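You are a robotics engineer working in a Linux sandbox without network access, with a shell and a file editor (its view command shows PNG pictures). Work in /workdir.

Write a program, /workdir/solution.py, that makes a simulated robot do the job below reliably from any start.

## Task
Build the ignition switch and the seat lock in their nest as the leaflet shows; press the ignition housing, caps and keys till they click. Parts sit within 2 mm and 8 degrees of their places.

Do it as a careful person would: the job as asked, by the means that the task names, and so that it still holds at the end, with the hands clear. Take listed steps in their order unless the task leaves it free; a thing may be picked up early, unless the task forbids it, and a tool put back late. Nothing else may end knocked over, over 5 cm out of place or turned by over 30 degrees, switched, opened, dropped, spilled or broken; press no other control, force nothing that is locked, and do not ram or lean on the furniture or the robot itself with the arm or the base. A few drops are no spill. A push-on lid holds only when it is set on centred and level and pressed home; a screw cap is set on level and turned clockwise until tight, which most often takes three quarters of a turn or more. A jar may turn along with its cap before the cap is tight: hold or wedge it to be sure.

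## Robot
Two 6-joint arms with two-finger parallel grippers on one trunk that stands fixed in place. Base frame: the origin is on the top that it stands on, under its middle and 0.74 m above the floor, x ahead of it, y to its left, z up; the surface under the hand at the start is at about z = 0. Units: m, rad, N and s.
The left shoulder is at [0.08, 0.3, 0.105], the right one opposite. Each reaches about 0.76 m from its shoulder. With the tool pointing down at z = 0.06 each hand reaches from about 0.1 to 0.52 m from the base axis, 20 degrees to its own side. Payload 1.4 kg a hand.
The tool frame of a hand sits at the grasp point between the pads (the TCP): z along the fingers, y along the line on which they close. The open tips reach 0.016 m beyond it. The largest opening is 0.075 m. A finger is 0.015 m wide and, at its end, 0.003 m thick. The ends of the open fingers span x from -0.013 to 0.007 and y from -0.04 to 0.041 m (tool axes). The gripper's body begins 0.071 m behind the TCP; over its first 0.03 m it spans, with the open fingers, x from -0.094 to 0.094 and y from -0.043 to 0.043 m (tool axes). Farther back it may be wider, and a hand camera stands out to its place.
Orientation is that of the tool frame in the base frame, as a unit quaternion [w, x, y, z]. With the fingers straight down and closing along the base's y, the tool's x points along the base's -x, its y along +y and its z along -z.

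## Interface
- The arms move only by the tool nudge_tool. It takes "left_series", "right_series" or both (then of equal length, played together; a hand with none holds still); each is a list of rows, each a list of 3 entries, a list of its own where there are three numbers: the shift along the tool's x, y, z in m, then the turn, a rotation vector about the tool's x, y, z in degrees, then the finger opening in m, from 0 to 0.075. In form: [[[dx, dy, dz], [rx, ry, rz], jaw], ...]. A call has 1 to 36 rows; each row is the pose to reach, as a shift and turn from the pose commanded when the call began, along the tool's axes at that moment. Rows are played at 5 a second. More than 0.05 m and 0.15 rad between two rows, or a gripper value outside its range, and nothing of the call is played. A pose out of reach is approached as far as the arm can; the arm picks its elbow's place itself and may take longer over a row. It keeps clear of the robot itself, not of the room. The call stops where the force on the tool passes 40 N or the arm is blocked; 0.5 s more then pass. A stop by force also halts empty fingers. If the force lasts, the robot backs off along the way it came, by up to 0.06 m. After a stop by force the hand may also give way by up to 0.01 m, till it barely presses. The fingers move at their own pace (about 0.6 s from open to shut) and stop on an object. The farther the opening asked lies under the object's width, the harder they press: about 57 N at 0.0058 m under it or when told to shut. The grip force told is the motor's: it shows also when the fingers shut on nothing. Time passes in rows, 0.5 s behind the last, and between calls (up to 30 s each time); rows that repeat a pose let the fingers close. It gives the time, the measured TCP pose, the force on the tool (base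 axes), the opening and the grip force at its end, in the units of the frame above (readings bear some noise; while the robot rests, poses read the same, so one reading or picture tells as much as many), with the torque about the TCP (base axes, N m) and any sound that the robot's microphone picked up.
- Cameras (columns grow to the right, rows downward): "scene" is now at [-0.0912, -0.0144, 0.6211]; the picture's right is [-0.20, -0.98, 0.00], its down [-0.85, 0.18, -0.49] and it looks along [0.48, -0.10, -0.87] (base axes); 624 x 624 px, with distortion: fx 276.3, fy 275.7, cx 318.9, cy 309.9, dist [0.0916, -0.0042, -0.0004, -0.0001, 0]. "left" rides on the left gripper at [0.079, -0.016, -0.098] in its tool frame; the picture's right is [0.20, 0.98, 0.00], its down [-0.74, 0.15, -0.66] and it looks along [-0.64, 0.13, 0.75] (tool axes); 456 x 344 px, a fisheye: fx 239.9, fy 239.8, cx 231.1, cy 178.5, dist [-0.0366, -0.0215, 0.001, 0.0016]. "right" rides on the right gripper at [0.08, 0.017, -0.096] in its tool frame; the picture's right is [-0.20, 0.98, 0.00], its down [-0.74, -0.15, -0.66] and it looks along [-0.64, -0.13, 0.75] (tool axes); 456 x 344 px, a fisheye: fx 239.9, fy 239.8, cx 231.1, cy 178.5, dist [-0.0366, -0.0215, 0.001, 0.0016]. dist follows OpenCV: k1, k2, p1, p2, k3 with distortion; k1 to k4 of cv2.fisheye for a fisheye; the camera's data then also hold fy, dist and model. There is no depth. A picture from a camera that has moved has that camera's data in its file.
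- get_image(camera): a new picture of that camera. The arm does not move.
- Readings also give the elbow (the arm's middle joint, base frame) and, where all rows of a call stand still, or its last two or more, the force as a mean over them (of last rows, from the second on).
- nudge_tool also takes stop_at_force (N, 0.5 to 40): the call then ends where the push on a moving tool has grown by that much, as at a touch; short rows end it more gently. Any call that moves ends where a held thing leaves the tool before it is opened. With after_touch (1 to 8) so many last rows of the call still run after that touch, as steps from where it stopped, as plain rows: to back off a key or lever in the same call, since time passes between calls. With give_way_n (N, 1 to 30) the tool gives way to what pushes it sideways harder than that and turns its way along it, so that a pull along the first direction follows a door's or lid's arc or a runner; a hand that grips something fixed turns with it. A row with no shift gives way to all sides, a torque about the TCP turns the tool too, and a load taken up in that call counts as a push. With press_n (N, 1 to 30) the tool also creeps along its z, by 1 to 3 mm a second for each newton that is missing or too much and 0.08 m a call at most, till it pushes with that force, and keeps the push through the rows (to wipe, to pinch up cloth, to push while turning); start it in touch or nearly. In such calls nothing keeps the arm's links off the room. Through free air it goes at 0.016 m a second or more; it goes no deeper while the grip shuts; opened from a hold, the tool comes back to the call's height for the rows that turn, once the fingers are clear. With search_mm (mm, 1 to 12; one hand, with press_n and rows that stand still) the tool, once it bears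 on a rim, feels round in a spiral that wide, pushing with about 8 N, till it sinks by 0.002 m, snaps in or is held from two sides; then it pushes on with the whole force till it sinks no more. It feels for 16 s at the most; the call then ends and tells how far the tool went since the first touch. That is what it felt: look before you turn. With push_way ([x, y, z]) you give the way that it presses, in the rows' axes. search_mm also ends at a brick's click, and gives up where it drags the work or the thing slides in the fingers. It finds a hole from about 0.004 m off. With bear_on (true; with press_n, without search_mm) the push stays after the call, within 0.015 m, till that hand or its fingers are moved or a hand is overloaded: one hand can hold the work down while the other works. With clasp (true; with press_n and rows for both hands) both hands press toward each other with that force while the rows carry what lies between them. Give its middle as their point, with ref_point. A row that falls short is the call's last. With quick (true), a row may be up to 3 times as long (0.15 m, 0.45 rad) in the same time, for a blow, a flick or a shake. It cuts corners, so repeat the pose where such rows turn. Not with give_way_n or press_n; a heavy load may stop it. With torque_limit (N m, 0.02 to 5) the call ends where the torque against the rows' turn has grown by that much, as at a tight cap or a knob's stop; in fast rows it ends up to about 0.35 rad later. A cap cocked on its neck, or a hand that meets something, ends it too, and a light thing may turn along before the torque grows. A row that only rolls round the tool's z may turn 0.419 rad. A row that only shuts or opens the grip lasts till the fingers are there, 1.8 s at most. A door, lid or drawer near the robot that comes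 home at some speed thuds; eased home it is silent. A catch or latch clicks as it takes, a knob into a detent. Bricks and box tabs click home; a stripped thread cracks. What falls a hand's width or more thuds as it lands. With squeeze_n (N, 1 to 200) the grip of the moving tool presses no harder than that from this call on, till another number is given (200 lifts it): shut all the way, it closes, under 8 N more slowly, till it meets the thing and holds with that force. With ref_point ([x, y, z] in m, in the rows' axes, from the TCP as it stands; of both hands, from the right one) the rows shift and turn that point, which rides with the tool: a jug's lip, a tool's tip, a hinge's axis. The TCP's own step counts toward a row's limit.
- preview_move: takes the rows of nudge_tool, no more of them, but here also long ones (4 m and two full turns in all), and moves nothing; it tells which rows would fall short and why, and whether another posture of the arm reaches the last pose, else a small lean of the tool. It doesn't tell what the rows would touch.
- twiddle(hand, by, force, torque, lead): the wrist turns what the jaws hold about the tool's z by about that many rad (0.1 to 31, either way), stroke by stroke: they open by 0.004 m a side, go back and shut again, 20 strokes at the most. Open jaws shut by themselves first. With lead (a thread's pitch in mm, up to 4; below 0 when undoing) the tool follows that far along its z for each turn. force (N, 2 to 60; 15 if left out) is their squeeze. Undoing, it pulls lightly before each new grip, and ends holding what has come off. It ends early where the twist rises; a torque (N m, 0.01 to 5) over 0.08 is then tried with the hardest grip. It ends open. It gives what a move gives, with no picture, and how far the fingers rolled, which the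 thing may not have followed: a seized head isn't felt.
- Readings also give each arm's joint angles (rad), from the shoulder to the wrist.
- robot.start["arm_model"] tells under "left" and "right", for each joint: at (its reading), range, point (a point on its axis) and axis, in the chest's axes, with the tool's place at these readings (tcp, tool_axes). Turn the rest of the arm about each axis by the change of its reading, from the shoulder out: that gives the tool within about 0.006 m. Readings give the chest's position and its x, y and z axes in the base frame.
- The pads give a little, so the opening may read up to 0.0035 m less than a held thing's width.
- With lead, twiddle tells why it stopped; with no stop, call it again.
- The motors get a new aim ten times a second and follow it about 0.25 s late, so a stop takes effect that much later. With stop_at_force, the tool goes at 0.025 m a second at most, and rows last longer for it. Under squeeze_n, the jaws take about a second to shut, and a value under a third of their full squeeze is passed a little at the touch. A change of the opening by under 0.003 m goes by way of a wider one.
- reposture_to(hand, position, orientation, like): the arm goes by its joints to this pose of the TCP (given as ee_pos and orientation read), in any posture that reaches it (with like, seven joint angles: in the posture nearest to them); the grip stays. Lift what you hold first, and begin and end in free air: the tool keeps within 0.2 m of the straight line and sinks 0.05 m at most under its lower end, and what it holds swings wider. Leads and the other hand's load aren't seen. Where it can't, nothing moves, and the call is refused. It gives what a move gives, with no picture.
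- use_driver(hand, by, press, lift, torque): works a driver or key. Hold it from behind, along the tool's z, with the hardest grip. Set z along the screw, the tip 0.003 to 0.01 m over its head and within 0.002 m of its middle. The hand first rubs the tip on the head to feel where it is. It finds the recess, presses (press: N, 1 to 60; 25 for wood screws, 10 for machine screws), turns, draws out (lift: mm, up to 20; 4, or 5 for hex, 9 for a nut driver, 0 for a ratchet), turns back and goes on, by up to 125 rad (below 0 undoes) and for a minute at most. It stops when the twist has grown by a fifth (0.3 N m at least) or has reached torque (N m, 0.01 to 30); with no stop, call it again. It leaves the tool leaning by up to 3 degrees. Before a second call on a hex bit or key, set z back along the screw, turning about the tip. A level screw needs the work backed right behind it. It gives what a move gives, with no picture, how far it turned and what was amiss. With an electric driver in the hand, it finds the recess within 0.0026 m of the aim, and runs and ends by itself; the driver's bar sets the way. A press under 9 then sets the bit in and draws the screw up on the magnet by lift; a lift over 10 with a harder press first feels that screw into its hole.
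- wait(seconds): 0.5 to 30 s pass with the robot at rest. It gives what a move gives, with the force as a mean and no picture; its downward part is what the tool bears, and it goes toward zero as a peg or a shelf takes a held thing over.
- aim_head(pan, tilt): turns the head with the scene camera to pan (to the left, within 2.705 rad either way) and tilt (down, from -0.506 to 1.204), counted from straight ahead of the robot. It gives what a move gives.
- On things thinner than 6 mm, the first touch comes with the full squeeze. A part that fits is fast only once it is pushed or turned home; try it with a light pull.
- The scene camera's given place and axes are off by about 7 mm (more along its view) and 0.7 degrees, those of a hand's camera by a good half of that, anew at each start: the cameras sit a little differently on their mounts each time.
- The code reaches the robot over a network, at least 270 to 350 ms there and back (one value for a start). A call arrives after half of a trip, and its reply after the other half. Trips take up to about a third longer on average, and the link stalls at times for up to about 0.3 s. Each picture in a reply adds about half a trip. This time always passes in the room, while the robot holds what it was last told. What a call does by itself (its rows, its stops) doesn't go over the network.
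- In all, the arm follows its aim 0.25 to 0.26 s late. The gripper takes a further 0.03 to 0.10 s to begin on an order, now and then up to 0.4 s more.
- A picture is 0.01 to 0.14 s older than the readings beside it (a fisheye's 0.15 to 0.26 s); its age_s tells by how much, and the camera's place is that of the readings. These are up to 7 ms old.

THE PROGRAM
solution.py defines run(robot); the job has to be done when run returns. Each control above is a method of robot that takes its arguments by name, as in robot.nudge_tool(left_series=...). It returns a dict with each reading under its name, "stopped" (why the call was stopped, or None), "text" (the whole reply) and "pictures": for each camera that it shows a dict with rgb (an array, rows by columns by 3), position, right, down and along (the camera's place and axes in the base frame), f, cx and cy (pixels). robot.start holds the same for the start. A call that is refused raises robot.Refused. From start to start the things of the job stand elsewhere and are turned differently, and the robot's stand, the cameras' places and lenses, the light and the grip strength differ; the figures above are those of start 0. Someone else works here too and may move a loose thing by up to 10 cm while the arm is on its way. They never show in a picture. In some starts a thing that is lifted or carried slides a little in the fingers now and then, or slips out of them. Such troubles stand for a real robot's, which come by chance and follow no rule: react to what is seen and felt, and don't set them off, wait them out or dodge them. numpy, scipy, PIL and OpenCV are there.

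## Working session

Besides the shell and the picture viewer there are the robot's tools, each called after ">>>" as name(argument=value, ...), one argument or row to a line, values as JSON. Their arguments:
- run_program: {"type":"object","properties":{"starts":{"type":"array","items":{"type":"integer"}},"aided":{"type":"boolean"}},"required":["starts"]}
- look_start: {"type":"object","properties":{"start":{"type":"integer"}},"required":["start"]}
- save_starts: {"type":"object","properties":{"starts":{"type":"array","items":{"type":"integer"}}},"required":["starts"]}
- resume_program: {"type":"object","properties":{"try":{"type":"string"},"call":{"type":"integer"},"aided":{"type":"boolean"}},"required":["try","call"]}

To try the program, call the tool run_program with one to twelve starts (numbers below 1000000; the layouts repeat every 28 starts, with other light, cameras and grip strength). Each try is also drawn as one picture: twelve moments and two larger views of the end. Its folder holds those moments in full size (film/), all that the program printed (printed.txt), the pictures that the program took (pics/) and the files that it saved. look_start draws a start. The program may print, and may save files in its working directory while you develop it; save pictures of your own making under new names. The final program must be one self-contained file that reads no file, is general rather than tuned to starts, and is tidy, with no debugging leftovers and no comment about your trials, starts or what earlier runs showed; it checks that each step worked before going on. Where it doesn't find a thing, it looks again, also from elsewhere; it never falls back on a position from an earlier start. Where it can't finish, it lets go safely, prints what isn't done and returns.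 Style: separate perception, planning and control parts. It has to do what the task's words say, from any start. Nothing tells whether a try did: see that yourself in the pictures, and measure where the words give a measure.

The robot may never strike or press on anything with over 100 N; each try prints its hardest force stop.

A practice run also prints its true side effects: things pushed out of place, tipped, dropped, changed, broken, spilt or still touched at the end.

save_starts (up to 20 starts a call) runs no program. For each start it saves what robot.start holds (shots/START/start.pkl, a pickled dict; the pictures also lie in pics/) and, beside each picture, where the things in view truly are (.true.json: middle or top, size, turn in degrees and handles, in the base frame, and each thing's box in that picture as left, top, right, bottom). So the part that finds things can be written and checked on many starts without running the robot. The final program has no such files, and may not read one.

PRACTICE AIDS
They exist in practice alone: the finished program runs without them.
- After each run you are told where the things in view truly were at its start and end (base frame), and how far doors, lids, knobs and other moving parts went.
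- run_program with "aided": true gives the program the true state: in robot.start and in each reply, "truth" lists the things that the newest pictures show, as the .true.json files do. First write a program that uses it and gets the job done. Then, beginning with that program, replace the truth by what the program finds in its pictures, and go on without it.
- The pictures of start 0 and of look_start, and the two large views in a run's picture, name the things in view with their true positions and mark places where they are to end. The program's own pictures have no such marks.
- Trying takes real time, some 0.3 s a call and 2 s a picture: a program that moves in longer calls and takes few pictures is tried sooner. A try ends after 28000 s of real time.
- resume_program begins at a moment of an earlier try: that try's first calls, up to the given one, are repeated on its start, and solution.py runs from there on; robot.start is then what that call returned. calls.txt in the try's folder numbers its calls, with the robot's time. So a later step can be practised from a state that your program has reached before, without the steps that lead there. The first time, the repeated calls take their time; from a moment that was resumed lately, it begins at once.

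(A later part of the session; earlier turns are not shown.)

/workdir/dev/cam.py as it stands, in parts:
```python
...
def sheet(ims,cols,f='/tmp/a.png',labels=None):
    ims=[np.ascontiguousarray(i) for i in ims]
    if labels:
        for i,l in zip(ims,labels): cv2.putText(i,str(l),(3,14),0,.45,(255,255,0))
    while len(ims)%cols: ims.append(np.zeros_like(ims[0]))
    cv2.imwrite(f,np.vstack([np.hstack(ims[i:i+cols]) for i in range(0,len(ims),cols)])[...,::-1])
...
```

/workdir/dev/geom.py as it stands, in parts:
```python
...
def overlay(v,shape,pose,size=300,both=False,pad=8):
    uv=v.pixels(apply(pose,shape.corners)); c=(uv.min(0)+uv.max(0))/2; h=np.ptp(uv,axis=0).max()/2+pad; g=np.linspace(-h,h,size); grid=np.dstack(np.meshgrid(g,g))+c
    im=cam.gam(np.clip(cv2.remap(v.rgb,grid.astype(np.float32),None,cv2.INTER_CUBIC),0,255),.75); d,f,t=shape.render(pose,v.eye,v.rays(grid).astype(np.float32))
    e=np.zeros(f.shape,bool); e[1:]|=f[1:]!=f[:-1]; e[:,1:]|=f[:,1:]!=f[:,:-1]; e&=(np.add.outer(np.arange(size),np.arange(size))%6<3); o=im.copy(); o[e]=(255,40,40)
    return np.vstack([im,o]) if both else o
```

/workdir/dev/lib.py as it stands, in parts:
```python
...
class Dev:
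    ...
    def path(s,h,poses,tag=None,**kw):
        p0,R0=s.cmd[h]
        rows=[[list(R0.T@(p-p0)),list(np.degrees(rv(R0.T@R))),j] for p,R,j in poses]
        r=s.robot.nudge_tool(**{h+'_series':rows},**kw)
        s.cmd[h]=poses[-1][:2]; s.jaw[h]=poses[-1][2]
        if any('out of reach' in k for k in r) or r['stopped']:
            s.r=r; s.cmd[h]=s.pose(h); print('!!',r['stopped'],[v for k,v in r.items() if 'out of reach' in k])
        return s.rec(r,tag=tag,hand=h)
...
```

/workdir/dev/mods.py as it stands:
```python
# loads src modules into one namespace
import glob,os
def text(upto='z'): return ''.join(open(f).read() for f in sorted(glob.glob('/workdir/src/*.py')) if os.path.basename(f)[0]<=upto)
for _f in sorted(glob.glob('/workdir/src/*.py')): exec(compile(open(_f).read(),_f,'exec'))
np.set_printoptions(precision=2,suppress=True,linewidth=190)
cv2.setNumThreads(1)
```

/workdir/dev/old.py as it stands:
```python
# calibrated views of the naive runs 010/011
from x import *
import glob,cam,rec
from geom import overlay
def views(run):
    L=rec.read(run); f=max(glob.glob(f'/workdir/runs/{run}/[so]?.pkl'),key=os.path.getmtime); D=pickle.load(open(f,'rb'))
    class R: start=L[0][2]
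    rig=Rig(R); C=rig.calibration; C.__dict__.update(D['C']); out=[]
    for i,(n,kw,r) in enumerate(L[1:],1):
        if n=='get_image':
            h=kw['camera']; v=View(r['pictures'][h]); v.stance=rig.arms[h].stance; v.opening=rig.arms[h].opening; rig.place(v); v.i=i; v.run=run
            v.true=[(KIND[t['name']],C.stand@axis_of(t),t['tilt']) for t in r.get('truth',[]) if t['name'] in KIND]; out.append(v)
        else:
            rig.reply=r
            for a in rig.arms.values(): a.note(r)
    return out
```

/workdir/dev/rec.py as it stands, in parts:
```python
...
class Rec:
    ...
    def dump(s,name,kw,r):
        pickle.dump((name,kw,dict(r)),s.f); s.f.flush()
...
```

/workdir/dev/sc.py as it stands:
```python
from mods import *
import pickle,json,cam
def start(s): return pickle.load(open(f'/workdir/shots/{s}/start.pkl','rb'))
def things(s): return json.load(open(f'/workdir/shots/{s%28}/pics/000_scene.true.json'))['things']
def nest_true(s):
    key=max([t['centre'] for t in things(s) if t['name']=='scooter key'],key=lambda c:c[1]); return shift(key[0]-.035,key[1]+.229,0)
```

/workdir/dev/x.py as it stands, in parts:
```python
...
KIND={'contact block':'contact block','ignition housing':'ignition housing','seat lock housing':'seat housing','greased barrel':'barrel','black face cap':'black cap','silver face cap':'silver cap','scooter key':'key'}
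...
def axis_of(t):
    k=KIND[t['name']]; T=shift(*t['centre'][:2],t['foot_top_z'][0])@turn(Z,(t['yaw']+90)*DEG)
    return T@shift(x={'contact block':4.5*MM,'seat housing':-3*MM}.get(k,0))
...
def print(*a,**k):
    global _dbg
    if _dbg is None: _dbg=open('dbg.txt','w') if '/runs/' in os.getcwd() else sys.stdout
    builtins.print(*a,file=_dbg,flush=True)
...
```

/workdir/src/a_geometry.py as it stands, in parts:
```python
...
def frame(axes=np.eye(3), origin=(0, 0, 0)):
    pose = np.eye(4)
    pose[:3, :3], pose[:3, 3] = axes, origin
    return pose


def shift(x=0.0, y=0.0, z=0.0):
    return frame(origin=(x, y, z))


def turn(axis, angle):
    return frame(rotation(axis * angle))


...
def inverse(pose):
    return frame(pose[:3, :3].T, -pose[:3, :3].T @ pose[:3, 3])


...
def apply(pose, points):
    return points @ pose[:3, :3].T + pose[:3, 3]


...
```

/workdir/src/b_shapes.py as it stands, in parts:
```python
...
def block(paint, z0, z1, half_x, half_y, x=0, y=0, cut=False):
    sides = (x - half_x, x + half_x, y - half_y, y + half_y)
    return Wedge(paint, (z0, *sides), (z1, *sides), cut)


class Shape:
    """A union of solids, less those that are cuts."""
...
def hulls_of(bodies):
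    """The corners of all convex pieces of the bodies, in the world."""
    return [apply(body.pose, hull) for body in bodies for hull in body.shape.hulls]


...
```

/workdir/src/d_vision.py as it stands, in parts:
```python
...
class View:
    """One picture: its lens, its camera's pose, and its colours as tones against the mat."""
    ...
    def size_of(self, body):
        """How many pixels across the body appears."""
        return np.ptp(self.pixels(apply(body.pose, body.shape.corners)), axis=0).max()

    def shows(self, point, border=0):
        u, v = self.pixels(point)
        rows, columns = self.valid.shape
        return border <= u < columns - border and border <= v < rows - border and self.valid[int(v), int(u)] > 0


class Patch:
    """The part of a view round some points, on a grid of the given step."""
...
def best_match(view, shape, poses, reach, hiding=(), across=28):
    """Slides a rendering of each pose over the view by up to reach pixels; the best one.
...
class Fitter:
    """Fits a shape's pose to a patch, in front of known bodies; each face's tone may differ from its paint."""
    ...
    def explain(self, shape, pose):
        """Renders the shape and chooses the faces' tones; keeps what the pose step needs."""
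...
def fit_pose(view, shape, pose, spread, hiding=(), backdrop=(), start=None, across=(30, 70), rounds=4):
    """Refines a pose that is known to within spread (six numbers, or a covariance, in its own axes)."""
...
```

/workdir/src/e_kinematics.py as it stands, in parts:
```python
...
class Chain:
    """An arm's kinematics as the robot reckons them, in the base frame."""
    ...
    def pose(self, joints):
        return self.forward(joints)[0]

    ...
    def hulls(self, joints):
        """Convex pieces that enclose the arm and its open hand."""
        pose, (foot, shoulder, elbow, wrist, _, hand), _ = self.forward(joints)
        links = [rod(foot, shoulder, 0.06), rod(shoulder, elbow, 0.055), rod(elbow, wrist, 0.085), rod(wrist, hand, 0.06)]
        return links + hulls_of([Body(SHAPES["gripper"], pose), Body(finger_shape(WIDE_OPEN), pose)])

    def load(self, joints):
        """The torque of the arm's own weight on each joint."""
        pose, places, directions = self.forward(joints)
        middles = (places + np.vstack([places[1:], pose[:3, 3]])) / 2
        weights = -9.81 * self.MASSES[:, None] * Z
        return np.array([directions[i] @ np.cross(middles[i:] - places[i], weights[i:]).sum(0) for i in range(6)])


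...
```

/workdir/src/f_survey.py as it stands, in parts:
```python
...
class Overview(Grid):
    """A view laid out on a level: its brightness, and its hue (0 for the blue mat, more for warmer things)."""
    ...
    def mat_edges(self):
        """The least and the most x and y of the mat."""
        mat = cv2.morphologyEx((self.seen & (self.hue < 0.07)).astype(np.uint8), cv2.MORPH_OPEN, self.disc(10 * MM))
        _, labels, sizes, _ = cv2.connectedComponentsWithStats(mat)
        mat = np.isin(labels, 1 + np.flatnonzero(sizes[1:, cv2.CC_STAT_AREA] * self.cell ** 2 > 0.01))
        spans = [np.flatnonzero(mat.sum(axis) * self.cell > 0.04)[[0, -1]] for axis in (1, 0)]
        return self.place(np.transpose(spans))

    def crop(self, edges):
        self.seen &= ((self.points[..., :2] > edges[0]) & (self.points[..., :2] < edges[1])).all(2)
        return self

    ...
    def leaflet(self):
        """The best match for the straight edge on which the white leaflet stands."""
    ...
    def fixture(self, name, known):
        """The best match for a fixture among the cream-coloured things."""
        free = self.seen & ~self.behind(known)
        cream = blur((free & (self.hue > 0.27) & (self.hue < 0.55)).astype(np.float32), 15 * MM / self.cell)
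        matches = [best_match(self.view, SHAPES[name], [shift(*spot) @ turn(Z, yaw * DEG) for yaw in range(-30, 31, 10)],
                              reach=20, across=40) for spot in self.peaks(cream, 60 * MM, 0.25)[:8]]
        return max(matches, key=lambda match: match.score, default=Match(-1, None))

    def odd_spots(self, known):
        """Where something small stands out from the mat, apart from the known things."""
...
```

```bash
cd /workdir/dev; cat > s2.py <<'E'
from sc import *
from x import KIND,axis_of
ims=[];TP=[];FP=[]
for s in range(28):
    S=start(s); v=View(S['pictures']['scene']); arms=[h for k in HANDS for c in [Chain(S,k)] for h in c.hulls(c.rest)]+[rod(np.zeros(3),np.array([-.15,0,.55]),.055)]+hulls_of([Body(Shape([block(BLACK,0,10,45,110)]),shift(.06,y)) for y in(.3,-.3)])
    o=Overview(v,arms,middle=(.3,0)); o.crop(o.mat_edges()); lf=o.leaflet(); known=hulls_of([Body(SHAPES['leaflet'],lf.pose)]); out={}
    for n in ('nest','barrel stand','full key holder'):
        m=o.fixture(n,known); p=m.pose.copy(); c=apply(p,SHAPES[n].middle)-v.eye; p=frame(origin=-c*p[2,3]/c[2])@p
        f=fit_pose(v,SHAPES[n],p,[.01,.01,.0005,.002,.002,.1],across=(40,80)); out[n]=f.pose; known+=hulls_of([Body(SHAPES[n],f.pose)])
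    N=out['nest']; v.pose=inverse(N)@v.pose; mv=lambda H:[apply(inverse(N),h) for h in H]; E=Overview(v,mv(arms)).mat_edges(); o=Overview(v,mv(arms),.01).crop(E+[[.015],[-.015]])
    sp=o.odd_spots(mv(known)); P=[(KIND[t['name']],(inverse(nest_true(s))@axis_of(t))[:2,3]) for t in things(s) if t['name'] in KIND and 'key' not in t['name']]
    en=lambda p:o.energy[tuple(np.round((p-o.low)/o.cell).astype(int))]; txt=''
    for k,p in P:
        d=[np.linalg.norm(q-p) for q in sp]; i=np.argmin(d)
        if d[i]<.025: TP.append((k,en(sp[i]),d[i]))
        else: txt+=' MISS %s %s seen %d'%(k,p.round(2),o.seen[tuple(np.round((p-o.low)/o.cell).astype(int))])
    fp=[(q.round(2).tolist(),round(float(en(q)),3)) for q in sp if min(np.linalg.norm(q-p) for k,p in P)>=.025]; print(s,txt,fp)
    if s in(0,5,12,14,24,27): ims.append(cv2.applyColorMap(np.clip(o.energy/.15*255,0,255).astype(np.uint8),cv2.COLORMAP_JET)[::-1,::-1,::-1])
for k in set(t[0] for t in TP): print(k,np.percentile([t[1] for t in TP if t[0]==k],[0,10,50])*100,max(t[2] for t in TP if t[0]==k)/MM)
cam.sheet(ims,3)
E
OMP_NUM_THREADS=1 python s2.py
```

```text
0  MISS seat housing [-0.04 -0.33] seen 0 [([-0.26, 0.07], 0.421), ([-0.26, 0.13], 0.382), ([0.31, -0.22], 0.378), ([0.24, -0.21], 0.333), ([0.31, 0.4], 0.304), ([0.41, -0.22], 0.277), ([0.4, 0.41], 0.258), ([0.06, -0.2], 0.094), ([0.17, -0.05], 0.068), ([-0.2, -0.17], 0.064), ([0.04, 0.22], 0.06), ([0.18, 0.18], 0.058), ([0.18, 0.25], 0.057), ([0.17, -0.01], 0.056), ([0.18, 0.12], 0.052), ([0.17, -0.12], 0.052), ([0.23, 0.29], 0.049), ([-0.25, 0.23], 0.049), ([-0.28, 0.22], 0.048), ([-0.0, -0.25], 0.044), ([0.17, 0.05], 0.044), ([0.42, 0.34], 0.037), ([0.11, 0.24], 0.035), ([-0.25, 0.57], 0.031), ([-0.29, 0.57], 0.03)]
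1  [([-0.26, 0.08], 0.379), ([-0.26, 0.02], 0.307), ([0.06, -0.2], 0.13), ([0.26, 0.26], 0.098), ([0.16, -0.1], 0.095), ([-0.26, 0.19], 0.074), ([-0.29, 0.17], 0.072), ([0.42, 0.28], 0.056), ([0.18, -0.03], 0.055), ([0.44, 0.3], 0.053), ([0.2, 0.12], 0.052), ([0.18, 0.02], 0.051), ([0.21, 0.16], 0.051), ([0.19, 0.06], 0.05), ([0.36, 0.27], 0.047), ([0.0, -0.25], 0.044), ([-0.18, 0.52], 0.04), ([0.44, -0.26], 0.039), ([-0.19, -0.22], 0.038), ([-0.06, -0.01], 0.035), ([-0.14, -0.17], 0.035), ([0.18, -0.18], 0.034), ([-0.16, -0.24], 0.034), ([-0.29, 0.59], 0.032), ([-0.06, -0.06], 0.03), ([-0.27, 0.48], 0.03)]
2  [([-0.19, 0.04], 0.135), ([0.06, -0.2], 0.084), ([0.31, 0.34], 0.076), ([0.2, -0.16], 0.06), ([0.22, 0.27], 0.057), ([0.2, -0.07], 0.056), ([0.0, -0.24], 0.056), ([0.19, -0.01], 0.056), ([0.2, -0.1], 0.056), ([0.18, 0.12], 0.055), ([0.43, -0.33], 0.052), ([0.04, 0.26], 0.05), ([0.18, 0.17], 0.048), ([-0.24, 0.11], 0.046), ([-0.2, 0.14], 0.046), ([0.18, 0.21], 0.044), ([0.42, -0.22], 0.038), ([0.42, -0.27], 0.036), ([0.11, 0.24], 0.036), ([-0.29, 0.58], 0.036), ([-0.24, 0.3], 0.034), ([-0.06, -0.21], 0.032)]
3  [([-0.24, 0.09], 0.141), ([0.06, -0.2], 0.106), ([0.37, 0.36], 0.088), ([0.18, -0.09], 0.07), ([0.17, 0.08], 0.055), ([0.21, 0.28], 0.054), ([0.24, 0.29], 0.054), ([-0.28, 0.18], 0.053), ([-0.25, 0.19], 0.052), ([0.18, -0.14], 0.052), ([0.0, -0.25], 0.046), ([0.17, 0.03], 0.044), ([0.17, 0.24], 0.043), ([-0.28, 0.34], 0.043), ([0.2, -0.17], 0.035), ([-0.23, 0.03], 0.034), ([-0.06, -0.05], 0.032), ([0.11, 0.25], 0.032), ([-0.18, 0.51], 0.031)]
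4  [([-0.26, 0.02], 0.366), ([0.36, -0.27], 0.344), ([-0.25, 0.08], 0.201), ([0.37, 0.37], 0.108), ([0.22, 0.27], 0.074), ([-0.28, 0.18], 0.071), ([-0.25, 0.19], 0.07), ([0.15, -0.02], 0.065), ([0.14, -0.05], 0.063), ([0.14, -0.09], 0.059), ([0.17, 0.2], 0.056), ([0.16, 0.12], 0.052), ([0.0, -0.23], 0.052), ([0.15, 0.07], 0.052), ([0.16, 0.15], 0.05), ([0.04, 0.22], 0.049), ([0.42, 0.34], 0.04), ([-0.14, -0.18], 0.035), ([-0.19, 0.52], 0.034), ([-0.29, 0.58], 0.034), ([-0.25, 0.58], 0.033), ([-0.19, -0.21], 0.03)]
5  [([0.3, 0.4], 0.262), ([0.36, 0.41], 0.229), ([-0.24, 0.12], 0.222), ([0.4, 0.41], 0.222), ([-0.25, 0.07], 0.19), ([0.27, 0.17], 0.075), ([0.19, -0.02], 0.073), ([0.19, 0.03], 0.059), ([0.18, -0.14], 0.055), ([0.18, -0.08], 0.055), ([-0.24, 0.23], 0.055), ([0.42, 0.22], 0.054), ([-0.28, 0.22], 0.052), ([0.04, 0.25], 0.049), ([-0.28, 0.27], 0.047), ([0.0, -0.25], 0.046), ([-0.15, -0.18], 0.044), ([0.19, 0.07], 0.043), ([0.2, 0.11], 0.042), ([0.17, -0.22], 0.042), ([-0.13, -0.12], 0.041), ([0.42, 0.29], 0.039), ([-0.18, -0.16], 0.033), ([-0.24, 0.57], 0.032), ([-0.22, 0.55], 0.031), ([-0.29, 0.55], 0.031)]
6  [([-0.25, -0.02], 0.221), ([-0.25, -0.07], 0.143), ([0.38, -0.37], 0.071), ([0.21, 0.29], 0.068), ([0.42, -0.36], 0.067), ([0.06, -0.2], 0.061), ([0.04, 0.25], 0.058), ([-0.29, 0.07], 0.057), ([-0.25, 0.07], 0.056), ([0.16, 0.04], 0.053), ([0.18, 0.23], 0.052), ([0.17, 0.16], 0.049), ([0.18, 0.19], 0.048), ([0.17, 0.12], 0.048), ([-0.29, 0.59], 0.038), ([0.42, -0.28], 0.036), ([0.42, -0.2], 0.036), ([0.19, -0.26], 0.035), ([-0.15, 0.59], 0.032), ([0.12, 0.24], 0.032), ([-0.12, 0.53], 0.031), ([-0.11, 0.59], 0.031)]
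7  [([-0.25, 0.02], 0.346), ([-0.25, 0.08], 0.264), ([0.33, 0.37], 0.258), ([0.24, 0.36], 0.188), ([0.06, -0.2], 0.118), ([0.15, 0.15], 0.081), ([-0.25, 0.19], 0.075), ([-0.29, 0.17], 0.071), ([0.04, 0.27], 0.063), ([0.0, -0.26], 0.056), ([0.12, 0.08], 0.056), ([0.12, 0.03], 0.055), ([0.12, -0.03], 0.05), ([0.42, 0.29], 0.047), ([0.13, -0.09], 0.046), ([0.42, 0.24], 0.045), ([0.14, -0.2], 0.041), ([0.14, -0.23], 0.04), ([-0.18, -0.21], 0.032), ([-0.06, -0.06], 0.03)]
8  [([-0.26, -0.02], 0.393), ([0.31, -0.38], 0.377), ([0.24, -0.37], 0.316), ([0.22, 0.28], 0.188), ([0.18, -0.19], 0.073), ([-0.25, 0.06], 0.071), ([0.06, -0.2], 0.07), ([0.24, 0.22], 0.065), ([-0.29, 0.08], 0.062), ([-0.3, 0.05], 0.059), ([0.04, 0.26], 0.054), ([0.2, 0.05], 0.051), ([-0.2, 0.38], 0.05), ([0.19, -0.09], 0.049), ([0.31, 0.24], 0.049), ([0.19, -0.02], 0.046), ([-0.19, -0.32], 0.045), ([0.2, 0.09], 0.043), ([-0.0, -0.22], 0.043), ([-0.0, -0.27], 0.043), ([0.2, 0.18], 0.043), ([-0.15, 0.58], 0.032), ([-0.26, 0.36], 0.031), ([-0.29, 0.58], 0.031), ([0.43, -0.28], 0.031)]
9  [([-0.26, -0.03], 0.454), ([-0.26, 0.03], 0.404), ([0.37, -0.32], 0.335), ([-0.12, 0.06], 0.185), ([0.35, 0.32], 0.158), ([0.06, -0.2], 0.086), ([0.2, -0.12], 0.067), ([0.26, 0.24], 0.066), ([0.04, 0.25], 0.065), ([-0.29, 0.13], 0.062), ([-0.24, 0.12], 0.057), ([-0.19, -0.27], 0.047), ([0.2, 0.01], 0.047), ([0.2, 0.06], 0.045), ([0.21, 0.16], 0.044), ([0.21, 0.19], 0.043), ([0.21, 0.11], 0.042), ([0.0, -0.22], 0.041), ([-0.16, -0.29], 0.035), ([-0.13, -0.22], 0.032), ([-0.3, 0.58], 0.031)]
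10  [([-0.26, -0.08], 0.473), ([0.31, 0.26], 0.269), ([0.22, 0.25], 0.242), ([-0.25, -0.02], 0.236), ([0.4, 0.27], 0.233), ([0.21, -0.37], 0.138), ([0.21, 0.13], 0.081), ([0.16, -0.22], 0.071), ([-0.29, 0.08], 0.065), ([0.0, -0.26], 0.057), ([0.16, -0.12], 0.056), ([0.0, -0.22], 0.054), ([0.43, 0.17], 0.049), ([0.16, -0.04], 0.047), ([0.16, 0.08], 0.045), ([-0.15, -0.28], 0.044), ([0.16, -0.29], 0.04), ([-0.13, 0.27], 0.037), ([0.16, 0.02], 0.035), ([-0.29, 0.57], 0.035)]
11  [([-0.24, 0.08], 0.176), ([0.06, -0.2], 0.138), ([-0.24, 0.03], 0.117), ([0.38, 0.37], 0.094), ([-0.24, 0.19], 0.088), ([-0.28, 0.18], 0.085), ([0.2, 0.29], 0.079), ([0.16, 0.14], 0.062), ([0.16, 0.05], 0.057), ([0.43, 0.36], 0.056), ([0.15, 0.19], 0.052), ([0.15, 0.24], 0.052), ([0.16, 0.0], 0.051), ([0.27, 0.36], 0.051), ([0.04, 0.25], 0.049), ([0.0, -0.25], 0.048), ([0.16, -0.05], 0.047), ([0.21, -0.17], 0.041), ([-0.14, -0.17], 0.039), ([0.43, -0.23], 0.038), ([-0.16, -0.22], 0.037), ([-0.19, 0.51], 0.035), ([0.19, 0.35], 0.034), ([-0.25, 0.48], 0.032), ([-0.24, 0.57], 0.032), ([-0.29, 0.54], 0.03)]
12  [([-0.2, -0.03], 0.463), ([-0.2, 0.03], 0.288), ([0.28, 0.31], 0.23), ([0.28, -0.33], 0.158), ([-0.08, 0.32], 0.155), ([0.24, -0.31], 0.131), ([0.4, 0.33], 0.124), ([0.06, -0.2], 0.123), ([-0.22, 0.12], 0.082), ([-0.19, 0.15], 0.068), ([0.19, -0.09], 0.059), ([0.21, 0.22], 0.057), ([0.04, 0.25], 0.054), ([0.2, 0.13], 0.053), ([0.19, -0.0], 0.05), ([0.21, 0.18], 0.046), ([-0.06, -0.2], 0.045), ([0.2, -0.18], 0.045), ([-0.09, -0.22], 0.044), ([-0.28, 0.57], 0.042), ([0.0, -0.27], 0.041), ([0.42, -0.26], 0.04), ([0.0, -0.24], 0.04), ([-0.1, -0.28], 0.038), ([-0.18, 0.57], 0.034), ([0.26, -0.2], 0.033), ([-0.08, 0.57], 0.033), ([-0.12, 0.57], 0.032), ([-0.18, 0.51], 0.032)]
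13  [([-0.24, 0.04], 0.166), ([0.06, -0.21], 0.09), ([0.24, 0.34], 0.084), ([0.22, 0.33], 0.083), ([0.25, 0.27], 0.071), ([-0.29, 0.13], 0.069), ([0.05, 0.26], 0.068), ([0.19, -0.15], 0.063), ([-0.25, 0.13], 0.063), ([0.21, -0.18], 0.057), ([-0.0, -0.26], 0.051), ([-0.29, 0.31], 0.048), ([0.0, -0.22], 0.046), ([0.2, 0.22], 0.043), ([0.2, 0.16], 0.04), ([0.2, 0.09], 0.038), ([-0.12, 0.53], 0.037), ([0.38, -0.33], 0.036), ([-0.24, -0.03], 0.036), ([0.12, 0.25], 0.033), ([-0.06, -0.06], 0.032), ([0.43, -0.24], 0.032), ([-0.14, 0.26], 0.032), ([-0.14, -0.22], 0.031)]
14  MISS barrel [0.1  0.37] seen 0 [([0.32, -0.39], 0.291), ([-0.24, -0.08], 0.173), ([-0.25, -0.12], 0.121), ([0.16, 0.24], 0.064), ([-0.29, 0.02], 0.057), ([-0.25, 0.05], 0.054), ([0.06, -0.2], 0.053), ([0.0, -0.26], 0.052), ([0.13, -0.1], 0.051), ([0.16, 0.16], 0.047), ([0.43, -0.23], 0.044), ([-0.29, 0.57], 0.044), ([-0.14, 0.58], 0.041), ([-0.06, 0.58], 0.038), ([-0.22, 0.58], 0.038), ([0.43, -0.29], 0.037), ([-0.01, 0.57], 0.037), ([0.08, -0.26], 0.036), ([0.03, 0.58], 0.034), ([0.43, -0.34], 0.032), ([0.11, 0.24], 0.031)]
15  [([-0.21, 0.04], 0.238), ([0.25, 0.32], 0.203), ([0.06, -0.2], 0.088), ([0.19, 0.11], 0.067), ([0.43, 0.16], 0.055), ([0.04, 0.25], 0.052), ([0.15, -0.07], 0.048), ([0.0, -0.24], 0.048), ([0.43, 0.24], 0.046), ([0.15, -0.15], 0.045), ([-0.2, 0.14], 0.043), ([0.15, -0.3], 0.041), ([-0.19, -0.03], 0.034), ([-0.12, -0.27], 0.033), ([0.08, -0.26], 0.031)]
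16  [([-0.26, 0.02], 0.392), ([-0.26, 0.08], 0.326), ([0.37, 0.38], 0.172), ([0.06, -0.2], 0.098), ([0.12, 0.12], 0.059), ([0.04, 0.27], 0.058), ([0.12, 0.05], 0.056), ([0.16, 0.3], 0.051), ([0.11, 0.17], 0.049), ([0.12, -0.02], 0.046), ([-0.29, 0.18], 0.044), ([0.0, -0.22], 0.043), ([-0.19, 0.52], 0.035), ([0.15, -0.16], 0.034), ([0.43, -0.25], 0.032), ([-0.13, 0.36], 0.031)]
17  MISS ignition housing [-0.04  0.39] seen 0 [([0.38, -0.34], 0.537), ([-0.26, 0.03], 0.369), ([0.24, -0.32], 0.239), ([-0.21, 0.43], 0.227), ([0.2, 0.32], 0.226), ([-0.25, 0.4], 0.209), ([0.06, -0.21], 0.095), ([0.17, 0.18], 0.062), ([0.04, 0.27], 0.061), ([0.17, 0.21], 0.057), ([0.18, -0.09], 0.054), ([0.0, -0.25], 0.053), ([0.17, 0.24], 0.051), ([0.18, 0.14], 0.05), ([0.18, 0.1], 0.049), ([0.18, -0.02], 0.049), ([-0.3, 0.13], 0.049), ([-0.3, 0.6], 0.048), ([-0.25, 0.14], 0.045), ([-0.26, 0.6], 0.041), ([-0.14, 0.6], 0.041), ([0.44, -0.17], 0.038), ([0.44, -0.26], 0.037), ([-0.17, 0.6], 0.037), ([0.44, -0.2], 0.037), ([-0.13, 0.54], 0.034), ([-0.18, -0.27], 0.033), ([-0.16, -0.3], 0.033), ([-0.06, 0.6], 0.032), ([0.12, 0.25], 0.031), ([-0.06, -0.07], 0.03)]
18  [([-0.24, 0.03], 0.187), ([-0.25, -0.02], 0.146), ([0.06, -0.2], 0.12), ([0.16, 0.31], 0.079), ([-0.29, 0.14], 0.07), ([-0.25, 0.13], 0.065), ([0.15, -0.09], 0.054), ([-0.15, -0.22], 0.048), ([0.15, -0.02], 0.047), ([0.14, 0.09], 0.047), ([0.0, -0.26], 0.044), ([0.04, 0.27], 0.044), ([0.43, -0.18], 0.042), ([-0.29, 0.58], 0.038), ([0.19, -0.14], 0.038), ([0.43, -0.25], 0.033), ([0.43, -0.29], 0.033)]
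19  MISS barrel [0.02 0.33] seen 0 [([0.32, -0.39], 0.295), ([0.33, -0.44], 0.243), ([0.37, -0.46], 0.235), ([-0.24, -0.12], 0.141), ([0.26, -0.5], 0.116), ([0.16, -0.1], 0.068), ([0.06, -0.2], 0.062), ([0.16, 0.18], 0.061), ([0.16, -0.17], 0.058), ([0.0, -0.23], 0.056), ([0.05, 0.58], 0.054), ([-0.25, -0.03], 0.053), ([-0.29, -0.04], 0.053), ([0.16, 0.12], 0.048), ([0.04, 0.22], 0.047), ([0.16, 0.07], 0.047), ([-0.29, 0.58], 0.047), ([-0.14, 0.58], 0.041), ([-0.25, 0.02], 0.041), ([0.42, -0.24], 0.04), ([-0.2, 0.58], 0.04), ([-0.01, 0.58], 0.037), ([0.42, -0.28], 0.037), ([-0.24, 0.58], 0.034), ([0.08, -0.26], 0.034), ([-0.07, 0.58], 0.033)]
20  [([-0.25, 0.02], 0.284), ([0.34, 0.37], 0.238), ([0.24, 0.36], 0.237), ([0.4, 0.38], 0.226), ([-0.24, 0.08], 0.163), ([0.16, -0.1], 0.077), ([0.15, 0.03], 0.074), ([0.2, 0.09], 0.06), ([0.42, 0.16], 0.056), ([0.0, -0.25], 0.054), ([0.16, -0.19], 0.052), ([0.04, 0.23], 0.049), ([-0.25, 0.19], 0.048), ([0.42, 0.22], 0.045), ([-0.28, 0.18], 0.043), ([0.17, -0.29], 0.041), ([0.42, 0.29], 0.032)]
21  [([-0.26, 0.03], 0.445), ([0.35, 0.37], 0.241), ([-0.25, 0.08], 0.238), ([0.06, -0.2], 0.093), ([0.17, -0.1], 0.076), ([0.17, 0.0], 0.057), ([0.17, -0.04], 0.054), ([-0.24, 0.18], 0.052), ([-0.29, 0.18], 0.049), ([0.17, -0.2], 0.049), ([0.18, -0.23], 0.048), ([0.04, 0.25], 0.047), ([0.0, -0.26], 0.047), ([0.42, 0.33], 0.04), ([0.42, 0.24], 0.037), ([0.11, 0.25], 0.031)]
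22  [([0.32, -0.39], 0.346), ([0.36, -0.42], 0.295), ([-0.25, -0.08], 0.208), ([0.4, -0.39], 0.199), ([-0.25, 0.03], 0.067), ([-0.29, 0.02], 0.066), ([0.0, -0.26], 0.062), ([0.19, 0.16], 0.056), ([0.2, -0.2], 0.053), ([0.06, -0.2], 0.052), ([0.04, 0.25], 0.051), ([0.2, -0.12], 0.049), ([0.19, 0.03], 0.042), ([0.43, -0.28], 0.039), ([-0.13, 0.58], 0.036), ([-0.15, 0.39], 0.033), ([-0.18, 0.36], 0.032), ([0.01, 0.58], 0.031), ([-0.18, -0.37], 0.03)]
23  [([0.39, -0.34], 0.29), ([0.24, 0.34], 0.171), ([0.2, 0.32], 0.158), ([-0.24, 0.04], 0.136), ([0.2, -0.13], 0.077), ([0.06, -0.2], 0.073), ([0.04, 0.24], 0.052), ([0.17, 0.2], 0.052), ([0.19, -0.07], 0.052), ([-0.28, 0.3], 0.051), ([0.18, 0.1], 0.05), ([-0.29, 0.13], 0.05), ([0.19, -0.02], 0.05), ([-0.25, 0.12], 0.049), ([0.0, -0.27], 0.047), ([0.18, 0.04], 0.045), ([0.16, 0.25], 0.04), ([0.42, -0.26], 0.038), ([0.42, -0.21], 0.037), ([-0.29, 0.58], 0.036), ([-0.12, 0.52], 0.034), ([-0.05, 0.58], 0.033), ([-0.15, 0.58], 0.033), ([-0.09, 0.58], 0.031)]
24  [([-0.2, 0.08], 0.217), ([0.06, -0.21], 0.156), ([-0.2, 0.03], 0.105), ([0.18, -0.25], 0.101), ([0.3, 0.4], 0.1), ([0.21, -0.26], 0.095), ([0.2, 0.2], 0.072), ([-0.24, 0.18], 0.063), ([0.15, 0.16], 0.054), ([0.15, -0.07], 0.049), ([0.15, -0.12], 0.048), ([0.15, 0.02], 0.045), ([0.44, 0.3], 0.044), ([0.44, 0.34], 0.043), ([0.0, -0.26], 0.043), ([-0.12, 0.53], 0.042), ([0.44, 0.24], 0.04), ([-0.19, 0.52], 0.037), ([0.15, -0.19], 0.036), ([-0.29, 0.59], 0.036), ([-0.15, 0.5], 0.035), ([-0.08, -0.18], 0.032), ([0.31, 0.25], 0.031), ([-0.2, 0.59], 0.031)]
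25  [([0.36, 0.32], 0.238), ([0.39, -0.32], 0.177), ([-0.24, 0.03], 0.165), ([0.21, 0.18], 0.082), ([-0.29, 0.12], 0.067), ([-0.25, 0.13], 0.063), ([0.19, -0.11], 0.061), ([0.19, -0.22], 0.06), ([0.18, 0.09], 0.059), ([0.19, -0.15], 0.059), ([-0.24, -0.02], 0.058), ([0.18, 0.03], 0.056), ([0.17, 0.14], 0.054), ([0.0, -0.25], 0.044), ([0.42, 0.27], 0.044), ([-0.12, 0.52], 0.036), ([-0.29, 0.57], 0.032), ([-0.14, -0.22], 0.031), ([-0.14, 0.26], 0.031)]
26  [([-0.26, -0.03], 0.417), ([-0.25, 0.03], 0.22), ([0.39, 0.33], 0.219), ([0.25, 0.31], 0.085), ([0.22, 0.31], 0.083), ([0.21, 0.19], 0.074), ([0.06, -0.2], 0.068), ([0.17, -0.17], 0.068), ([0.17, -0.09], 0.057), ([0.17, -0.23], 0.057), ([0.18, 0.16], 0.052), ([0.0, -0.26], 0.047), ([0.18, 0.07], 0.047), ([-0.29, 0.13], 0.045), ([0.0, -0.22], 0.043), ([0.42, 0.27], 0.04), ([-0.29, 0.57], 0.037), ([0.32, 0.32], 0.035), ([-0.26, 0.18], 0.034), ([-0.12, 0.52], 0.031), ([0.31, 0.21], 0.031), ([-0.19, 0.57], 0.03)]
27  [([0.36, -0.37], 0.401), ([-0.25, -0.03], 0.229), ([-0.25, -0.08], 0.203), ([-0.28, 0.09], 0.103), ([-0.24, 0.07], 0.099), ([0.06, -0.2], 0.093), ([-0.28, 0.02], 0.069), ([0.18, -0.19], 0.068), ([0.16, -0.02], 0.062), ([0.17, -0.1], 0.054), ([0.04, 0.26], 0.053), ([0.14, 0.12], 0.05), ([0.04, 0.23], 0.05), ([0.2, -0.24], 0.05), ([0.0, -0.23], 0.049), ([0.43, -0.25], 0.048), ([0.0, -0.27], 0.048), ([-0.29, 0.58], 0.043), ([-0.16, -0.33], 0.043), ([-0.09, 0.58], 0.04), ([0.13, 0.2], 0.04), ([0.31, -0.23], 0.038), ([-0.24, 0.58], 0.037), ([-0.14, 0.58], 0.036), ([-0.2, 0.58], 0.036), ([0.3, -0.26], 0.034), ([-0.12, 0.52], 0.034), ([-0.25, 0.39], 0.03)]
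seat housing [17.08 19.42 30.29] 21.305988541979147
barrel [13.36 19.32 22.9 ] 18.0623918681885
contact block [28.91 47.86 53.58] 18.314775591438888
ignition housing [15.77 17.41 22.4 ] 19.659603251337426
black cap [40.61 45.83 51.47] 14.0356688476181
silver cap [17.12 18.87 36.28] 7.382411530116767
```

View /tmp/a.png

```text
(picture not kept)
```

```bash
cd /workdir; ls src
cd dev; cat > s3.py <<'E'
from old import *
import time
KINDS6={'contact block':12,'ignition housing':6,'seat housing':12,'barrel':1,'black cap':1,'silver cap':1}
def level(v,sh,p,z=0): c=apply(p,sh.middle)-v.eye; return frame(origin=c*(z-p[2,3])/c[2])@p
rng=np.random.default_rng(0); R=[]
for run in sorted(os.path.basename(r) for r in glob.glob('/workdir/runs/01[01]*')):
    seen={}
    for v in views(run):
        for k,T,t in v.true:
            d=np.linalg.norm(T[:3,3]-v.eye); key=(k,round(T[0,3],2))
            if k=='key' or t or T[2,3]>.002 or not .15<d<.33 or not v.shows(T[:3,3]+[0,0,.01],30) or seen.get(key,0)>=3: continue
            if Patch(v,apply(T,SHAPES[k].corners),0,1,v.fingers).valid.mean()<.9: continue
            seen[key]=seen.get(key,0)+1; p0=shift(*(T[:2,3]+rng.normal(0,.006,2))); out={}; t0=time.time()
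            for n,c in KINDS6.items():
                sh=SHAPES[n]; m=best_match(v,sh,[p0@turn(Z,i*np.pi/6) for i in range(c)],.022*240/d,v.fingers)
                f=fit_pose(v,sh,level(v,sh,m.pose),[.004,.004,.002,.01,.01,1e-4 if 'cap' in n else .3],v.fingers,across=(30,60))
                m2=best_match(v,sh,[f.pose],1.5,v.fingers,across=sh.high[0]*0+v.size_of(Body(sh,f.pose))/(v.size_of(Body(SHAPES['black cap'],p0))/22))
                out[n]=(m.score,f.likeness,m2.score,f.pose)
            R.append((run,v.i,k,d,T,out,time.time()-t0))
pickle.dump(R,open('/tmp/cls.pkl','wb'))
E
OMP_NUM_THREADS=1 timeout 550 python s3.py; python - <<'E'
import pickle,numpy as np,collections
R=pickle.load(open('/tmp/cls.pkl','rb')); print(len(R),np.mean([r[-1] for r in R]))
for name,f in dict(m=lambda o:o[0],like=lambda o:o[1],m2=lambda o:o[2],sum=lambda o:(o[1]+o[2])/2).items():
    c=collections.Counter(); mar=[]
    for run,i,k,d,T,out,_ in R:
        b=max(out,key=lambda n:f(out[n])); mar.append(f(out[k])-max(f(out[n]) for n in out if n!=k))
        if b!=k: c[k[:6],b[:6]]+=1
    print(name,dict(c),np.percentile(mar,[2,10,50]).round(2))
for k in R[0][5]: print(k,[np.percentile([r[5][k][j] for r in R if r[2]==k],[0,10,50]).round(2).tolist() for j in range(3)],sum(r[2]==k for r in R))
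E
```

```text
a_geometry.py
b_shapes.py
c_models.py
d_vision.py
e_kinematics.py
f_survey.py
g_control.py
150 1.274040945370992
m {('igniti', 'silver'): 17, ('silver', 'contac'): 16, ('seat h', 'black '): 2, ('seat h', 'silver'): 6, ('barrel', 'black '): 1, ('barrel', 'contac'): 3} [-0.19 -0.11  0.23]
like {('silver', 'barrel'): 3, ('silver', 'seat h'): 2, ('black ', 'contac'): 1, ('barrel', 'igniti'): 3, ('silver', 'igniti'): 1} [-0.1   0.05  0.18]
m2 {('silver', 'contac'): 16, ('igniti', 'barrel'): 1, ('seat h', 'black '): 3, ('igniti', 'silver'): 5, ('barrel', 'contac'): 4} [-0.2  -0.1   0.17]
sum {('silver', 'contac'): 3, ('barrel', 'igniti'): 1} [-0.    0.05  0.22]
contact block [[0.83, 0.87, 0.91], [0.81, 0.86, 0.93], [0.83, 0.9, 0.93]] 22
ignition housing [[0.28, 0.37, 0.45], [0.69, 0.72, 0.8], [0.41, 0.46, 0.56]] 22
seat housing [[0.35, 0.38, 0.51], [0.56, 0.69, 0.74], [0.28, 0.38, 0.49]] 24
barrel [[0.15, 0.36, 0.78], [0.28, 0.58, 0.83], [-0.0, 0.38, 0.81]] 34
black cap [[0.6, 0.66, 0.76], [0.67, 0.78, 0.84], [0.64, 0.68, 0.77]] 25
silver cap [[0.21, 0.31, 0.55], [0.5, 0.55, 0.72], [0.2, 0.34, 0.58]] 23
```

```bash
cd /workdir/dev; cat > s4.py <<'E'
from old import *
import collections
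R=pickle.load(open('/tmp/cls.pkl','rb')); V={}; res=[]
for run,i,k,d,T,out,_ in R:
    if run not in V: V={run:{v.i:v for v in views(run)}}
    v=V[run][i]; g={}
    pts=np.vstack([apply(o[3],SHAPES[n].corners) for n,o in out.items()])
    for tag,cell,sur,pen in (('a',1.0,3,0),('b',1.0,3,1),('c',1.0,6,1),('d',1.0,6,4),('e',1.5,6,4),('f',1.0,6,12)):
        step=max(.7,cell*MM*240/d); Fitter.SURROUND=sur; F=Fitter(Patch(v,pts,7*step,step,v.fingers)); tot=(F.actual**2).sum(); g[tag]={}
        for n,o in out.items():
            Fitter.PAINT_SPREAD=.2/np.sqrt(max(pen,1)); F.explain(SHAPES[n],o[3]); g[tag][n]=((F.actual[F.used]**2).sum()-(F.residual**2).sum()-(pen>0)*(F.repaint**2).sum()*F.CORRELATION*(F.NOISE/F.PAINT_SPREAD)**2)/tot
    res.append((k,g,overlay(v,SHAPES[k],out[k][3],150,True,pad=14),out))
for tag in res[0][1]:
    c=collections.Counter(); mar=[]
    for k,g,_,_ in res:
        o=g[tag]; b=max(o,key=o.get); mar.append(o[k]-max(o[n] for n in o if n!=k))
        if b!=k: c[k[:6],b[:6]]+=1
    builtins.print(tag,dict(c),np.percentile(mar,[2,5,10,50]).round(2),np.percentile([g[tag][k] for k,g,_,_ in res],[2,10,50]).round(2))
res.sort(key=lambda r:r[1]['d'][r[0]]-max(v for n,v in r[1]['d'].items() if n!=r[0]))
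cam.sheet([r[2] for r in res[:12]],12,labels=['%s %.2f'%(r[0][:4],r[1]['d'][r[0]]) for r in res[:12]])
E
OMP_NUM_THREADS=1 timeout 550 python s4.py
```

```text
a {('black ', 'igniti'): 2, ('seat h', 'igniti'): 1, ('barrel', 'contac'): 2, ('black ', 'contac'): 5, ('barrel', 'igniti'): 4} [-0.15 -0.04  0.    0.14] [0.05 0.18 0.64]
b {('black ', 'igniti'): 2, ('seat h', 'igniti'): 1, ('barrel', 'contac'): 2, ('black ', 'contac'): 5, ('barrel', 'igniti'): 4} [-0.15 -0.03  0.02  0.14] [0.05 0.18 0.62]
c {('seat h', 'igniti'): 8, ('seat h', 'barrel'): 1, ('silver', 'contac'): 7, ('silver', 'seat h'): 1, ('barrel', 'igniti'): 5, ('black ', 'igniti'): 5, ('barrel', 'contac'): 2, ('black ', 'contac'): 4} [-0.2  -0.11 -0.04  0.08] [0.07 0.19 0.59]
d {('seat h', 'igniti'): 6, ('seat h', 'barrel'): 1, ('silver', 'contac'): 7, ('silver', 'seat h'): 1, ('barrel', 'igniti'): 5, ('black ', 'igniti'): 4, ('barrel', 'contac'): 2, ('black ', 'contac'): 4} [-0.19 -0.1  -0.03  0.09] [0.07 0.19 0.56]
e {('seat h', 'igniti'): 13, ('barrel', 'contac'): 3, ('silver', 'contac'): 12, ('seat h', 'barrel'): 1, ('silver', 'igniti'): 1, ('barrel', 'seat h'): 1, ('silver', 'seat h'): 1, ('barrel', 'igniti'): 5, ('black ', 'igniti'): 4, ('black ', 'contac'): 4} [-0.14 -0.11 -0.07  0.05] [0.07 0.15 0.49]
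f {('seat h', 'barrel'): 1, ('silver', 'contac'): 4, ('barrel', 'igniti'): 5, ('black ', 'igniti'): 4, ('barrel', 'contac'): 2, ('seat h', 'igniti'): 3} [-0.17 -0.07 -0.01  0.12] [0.07 0.18 0.53]
```

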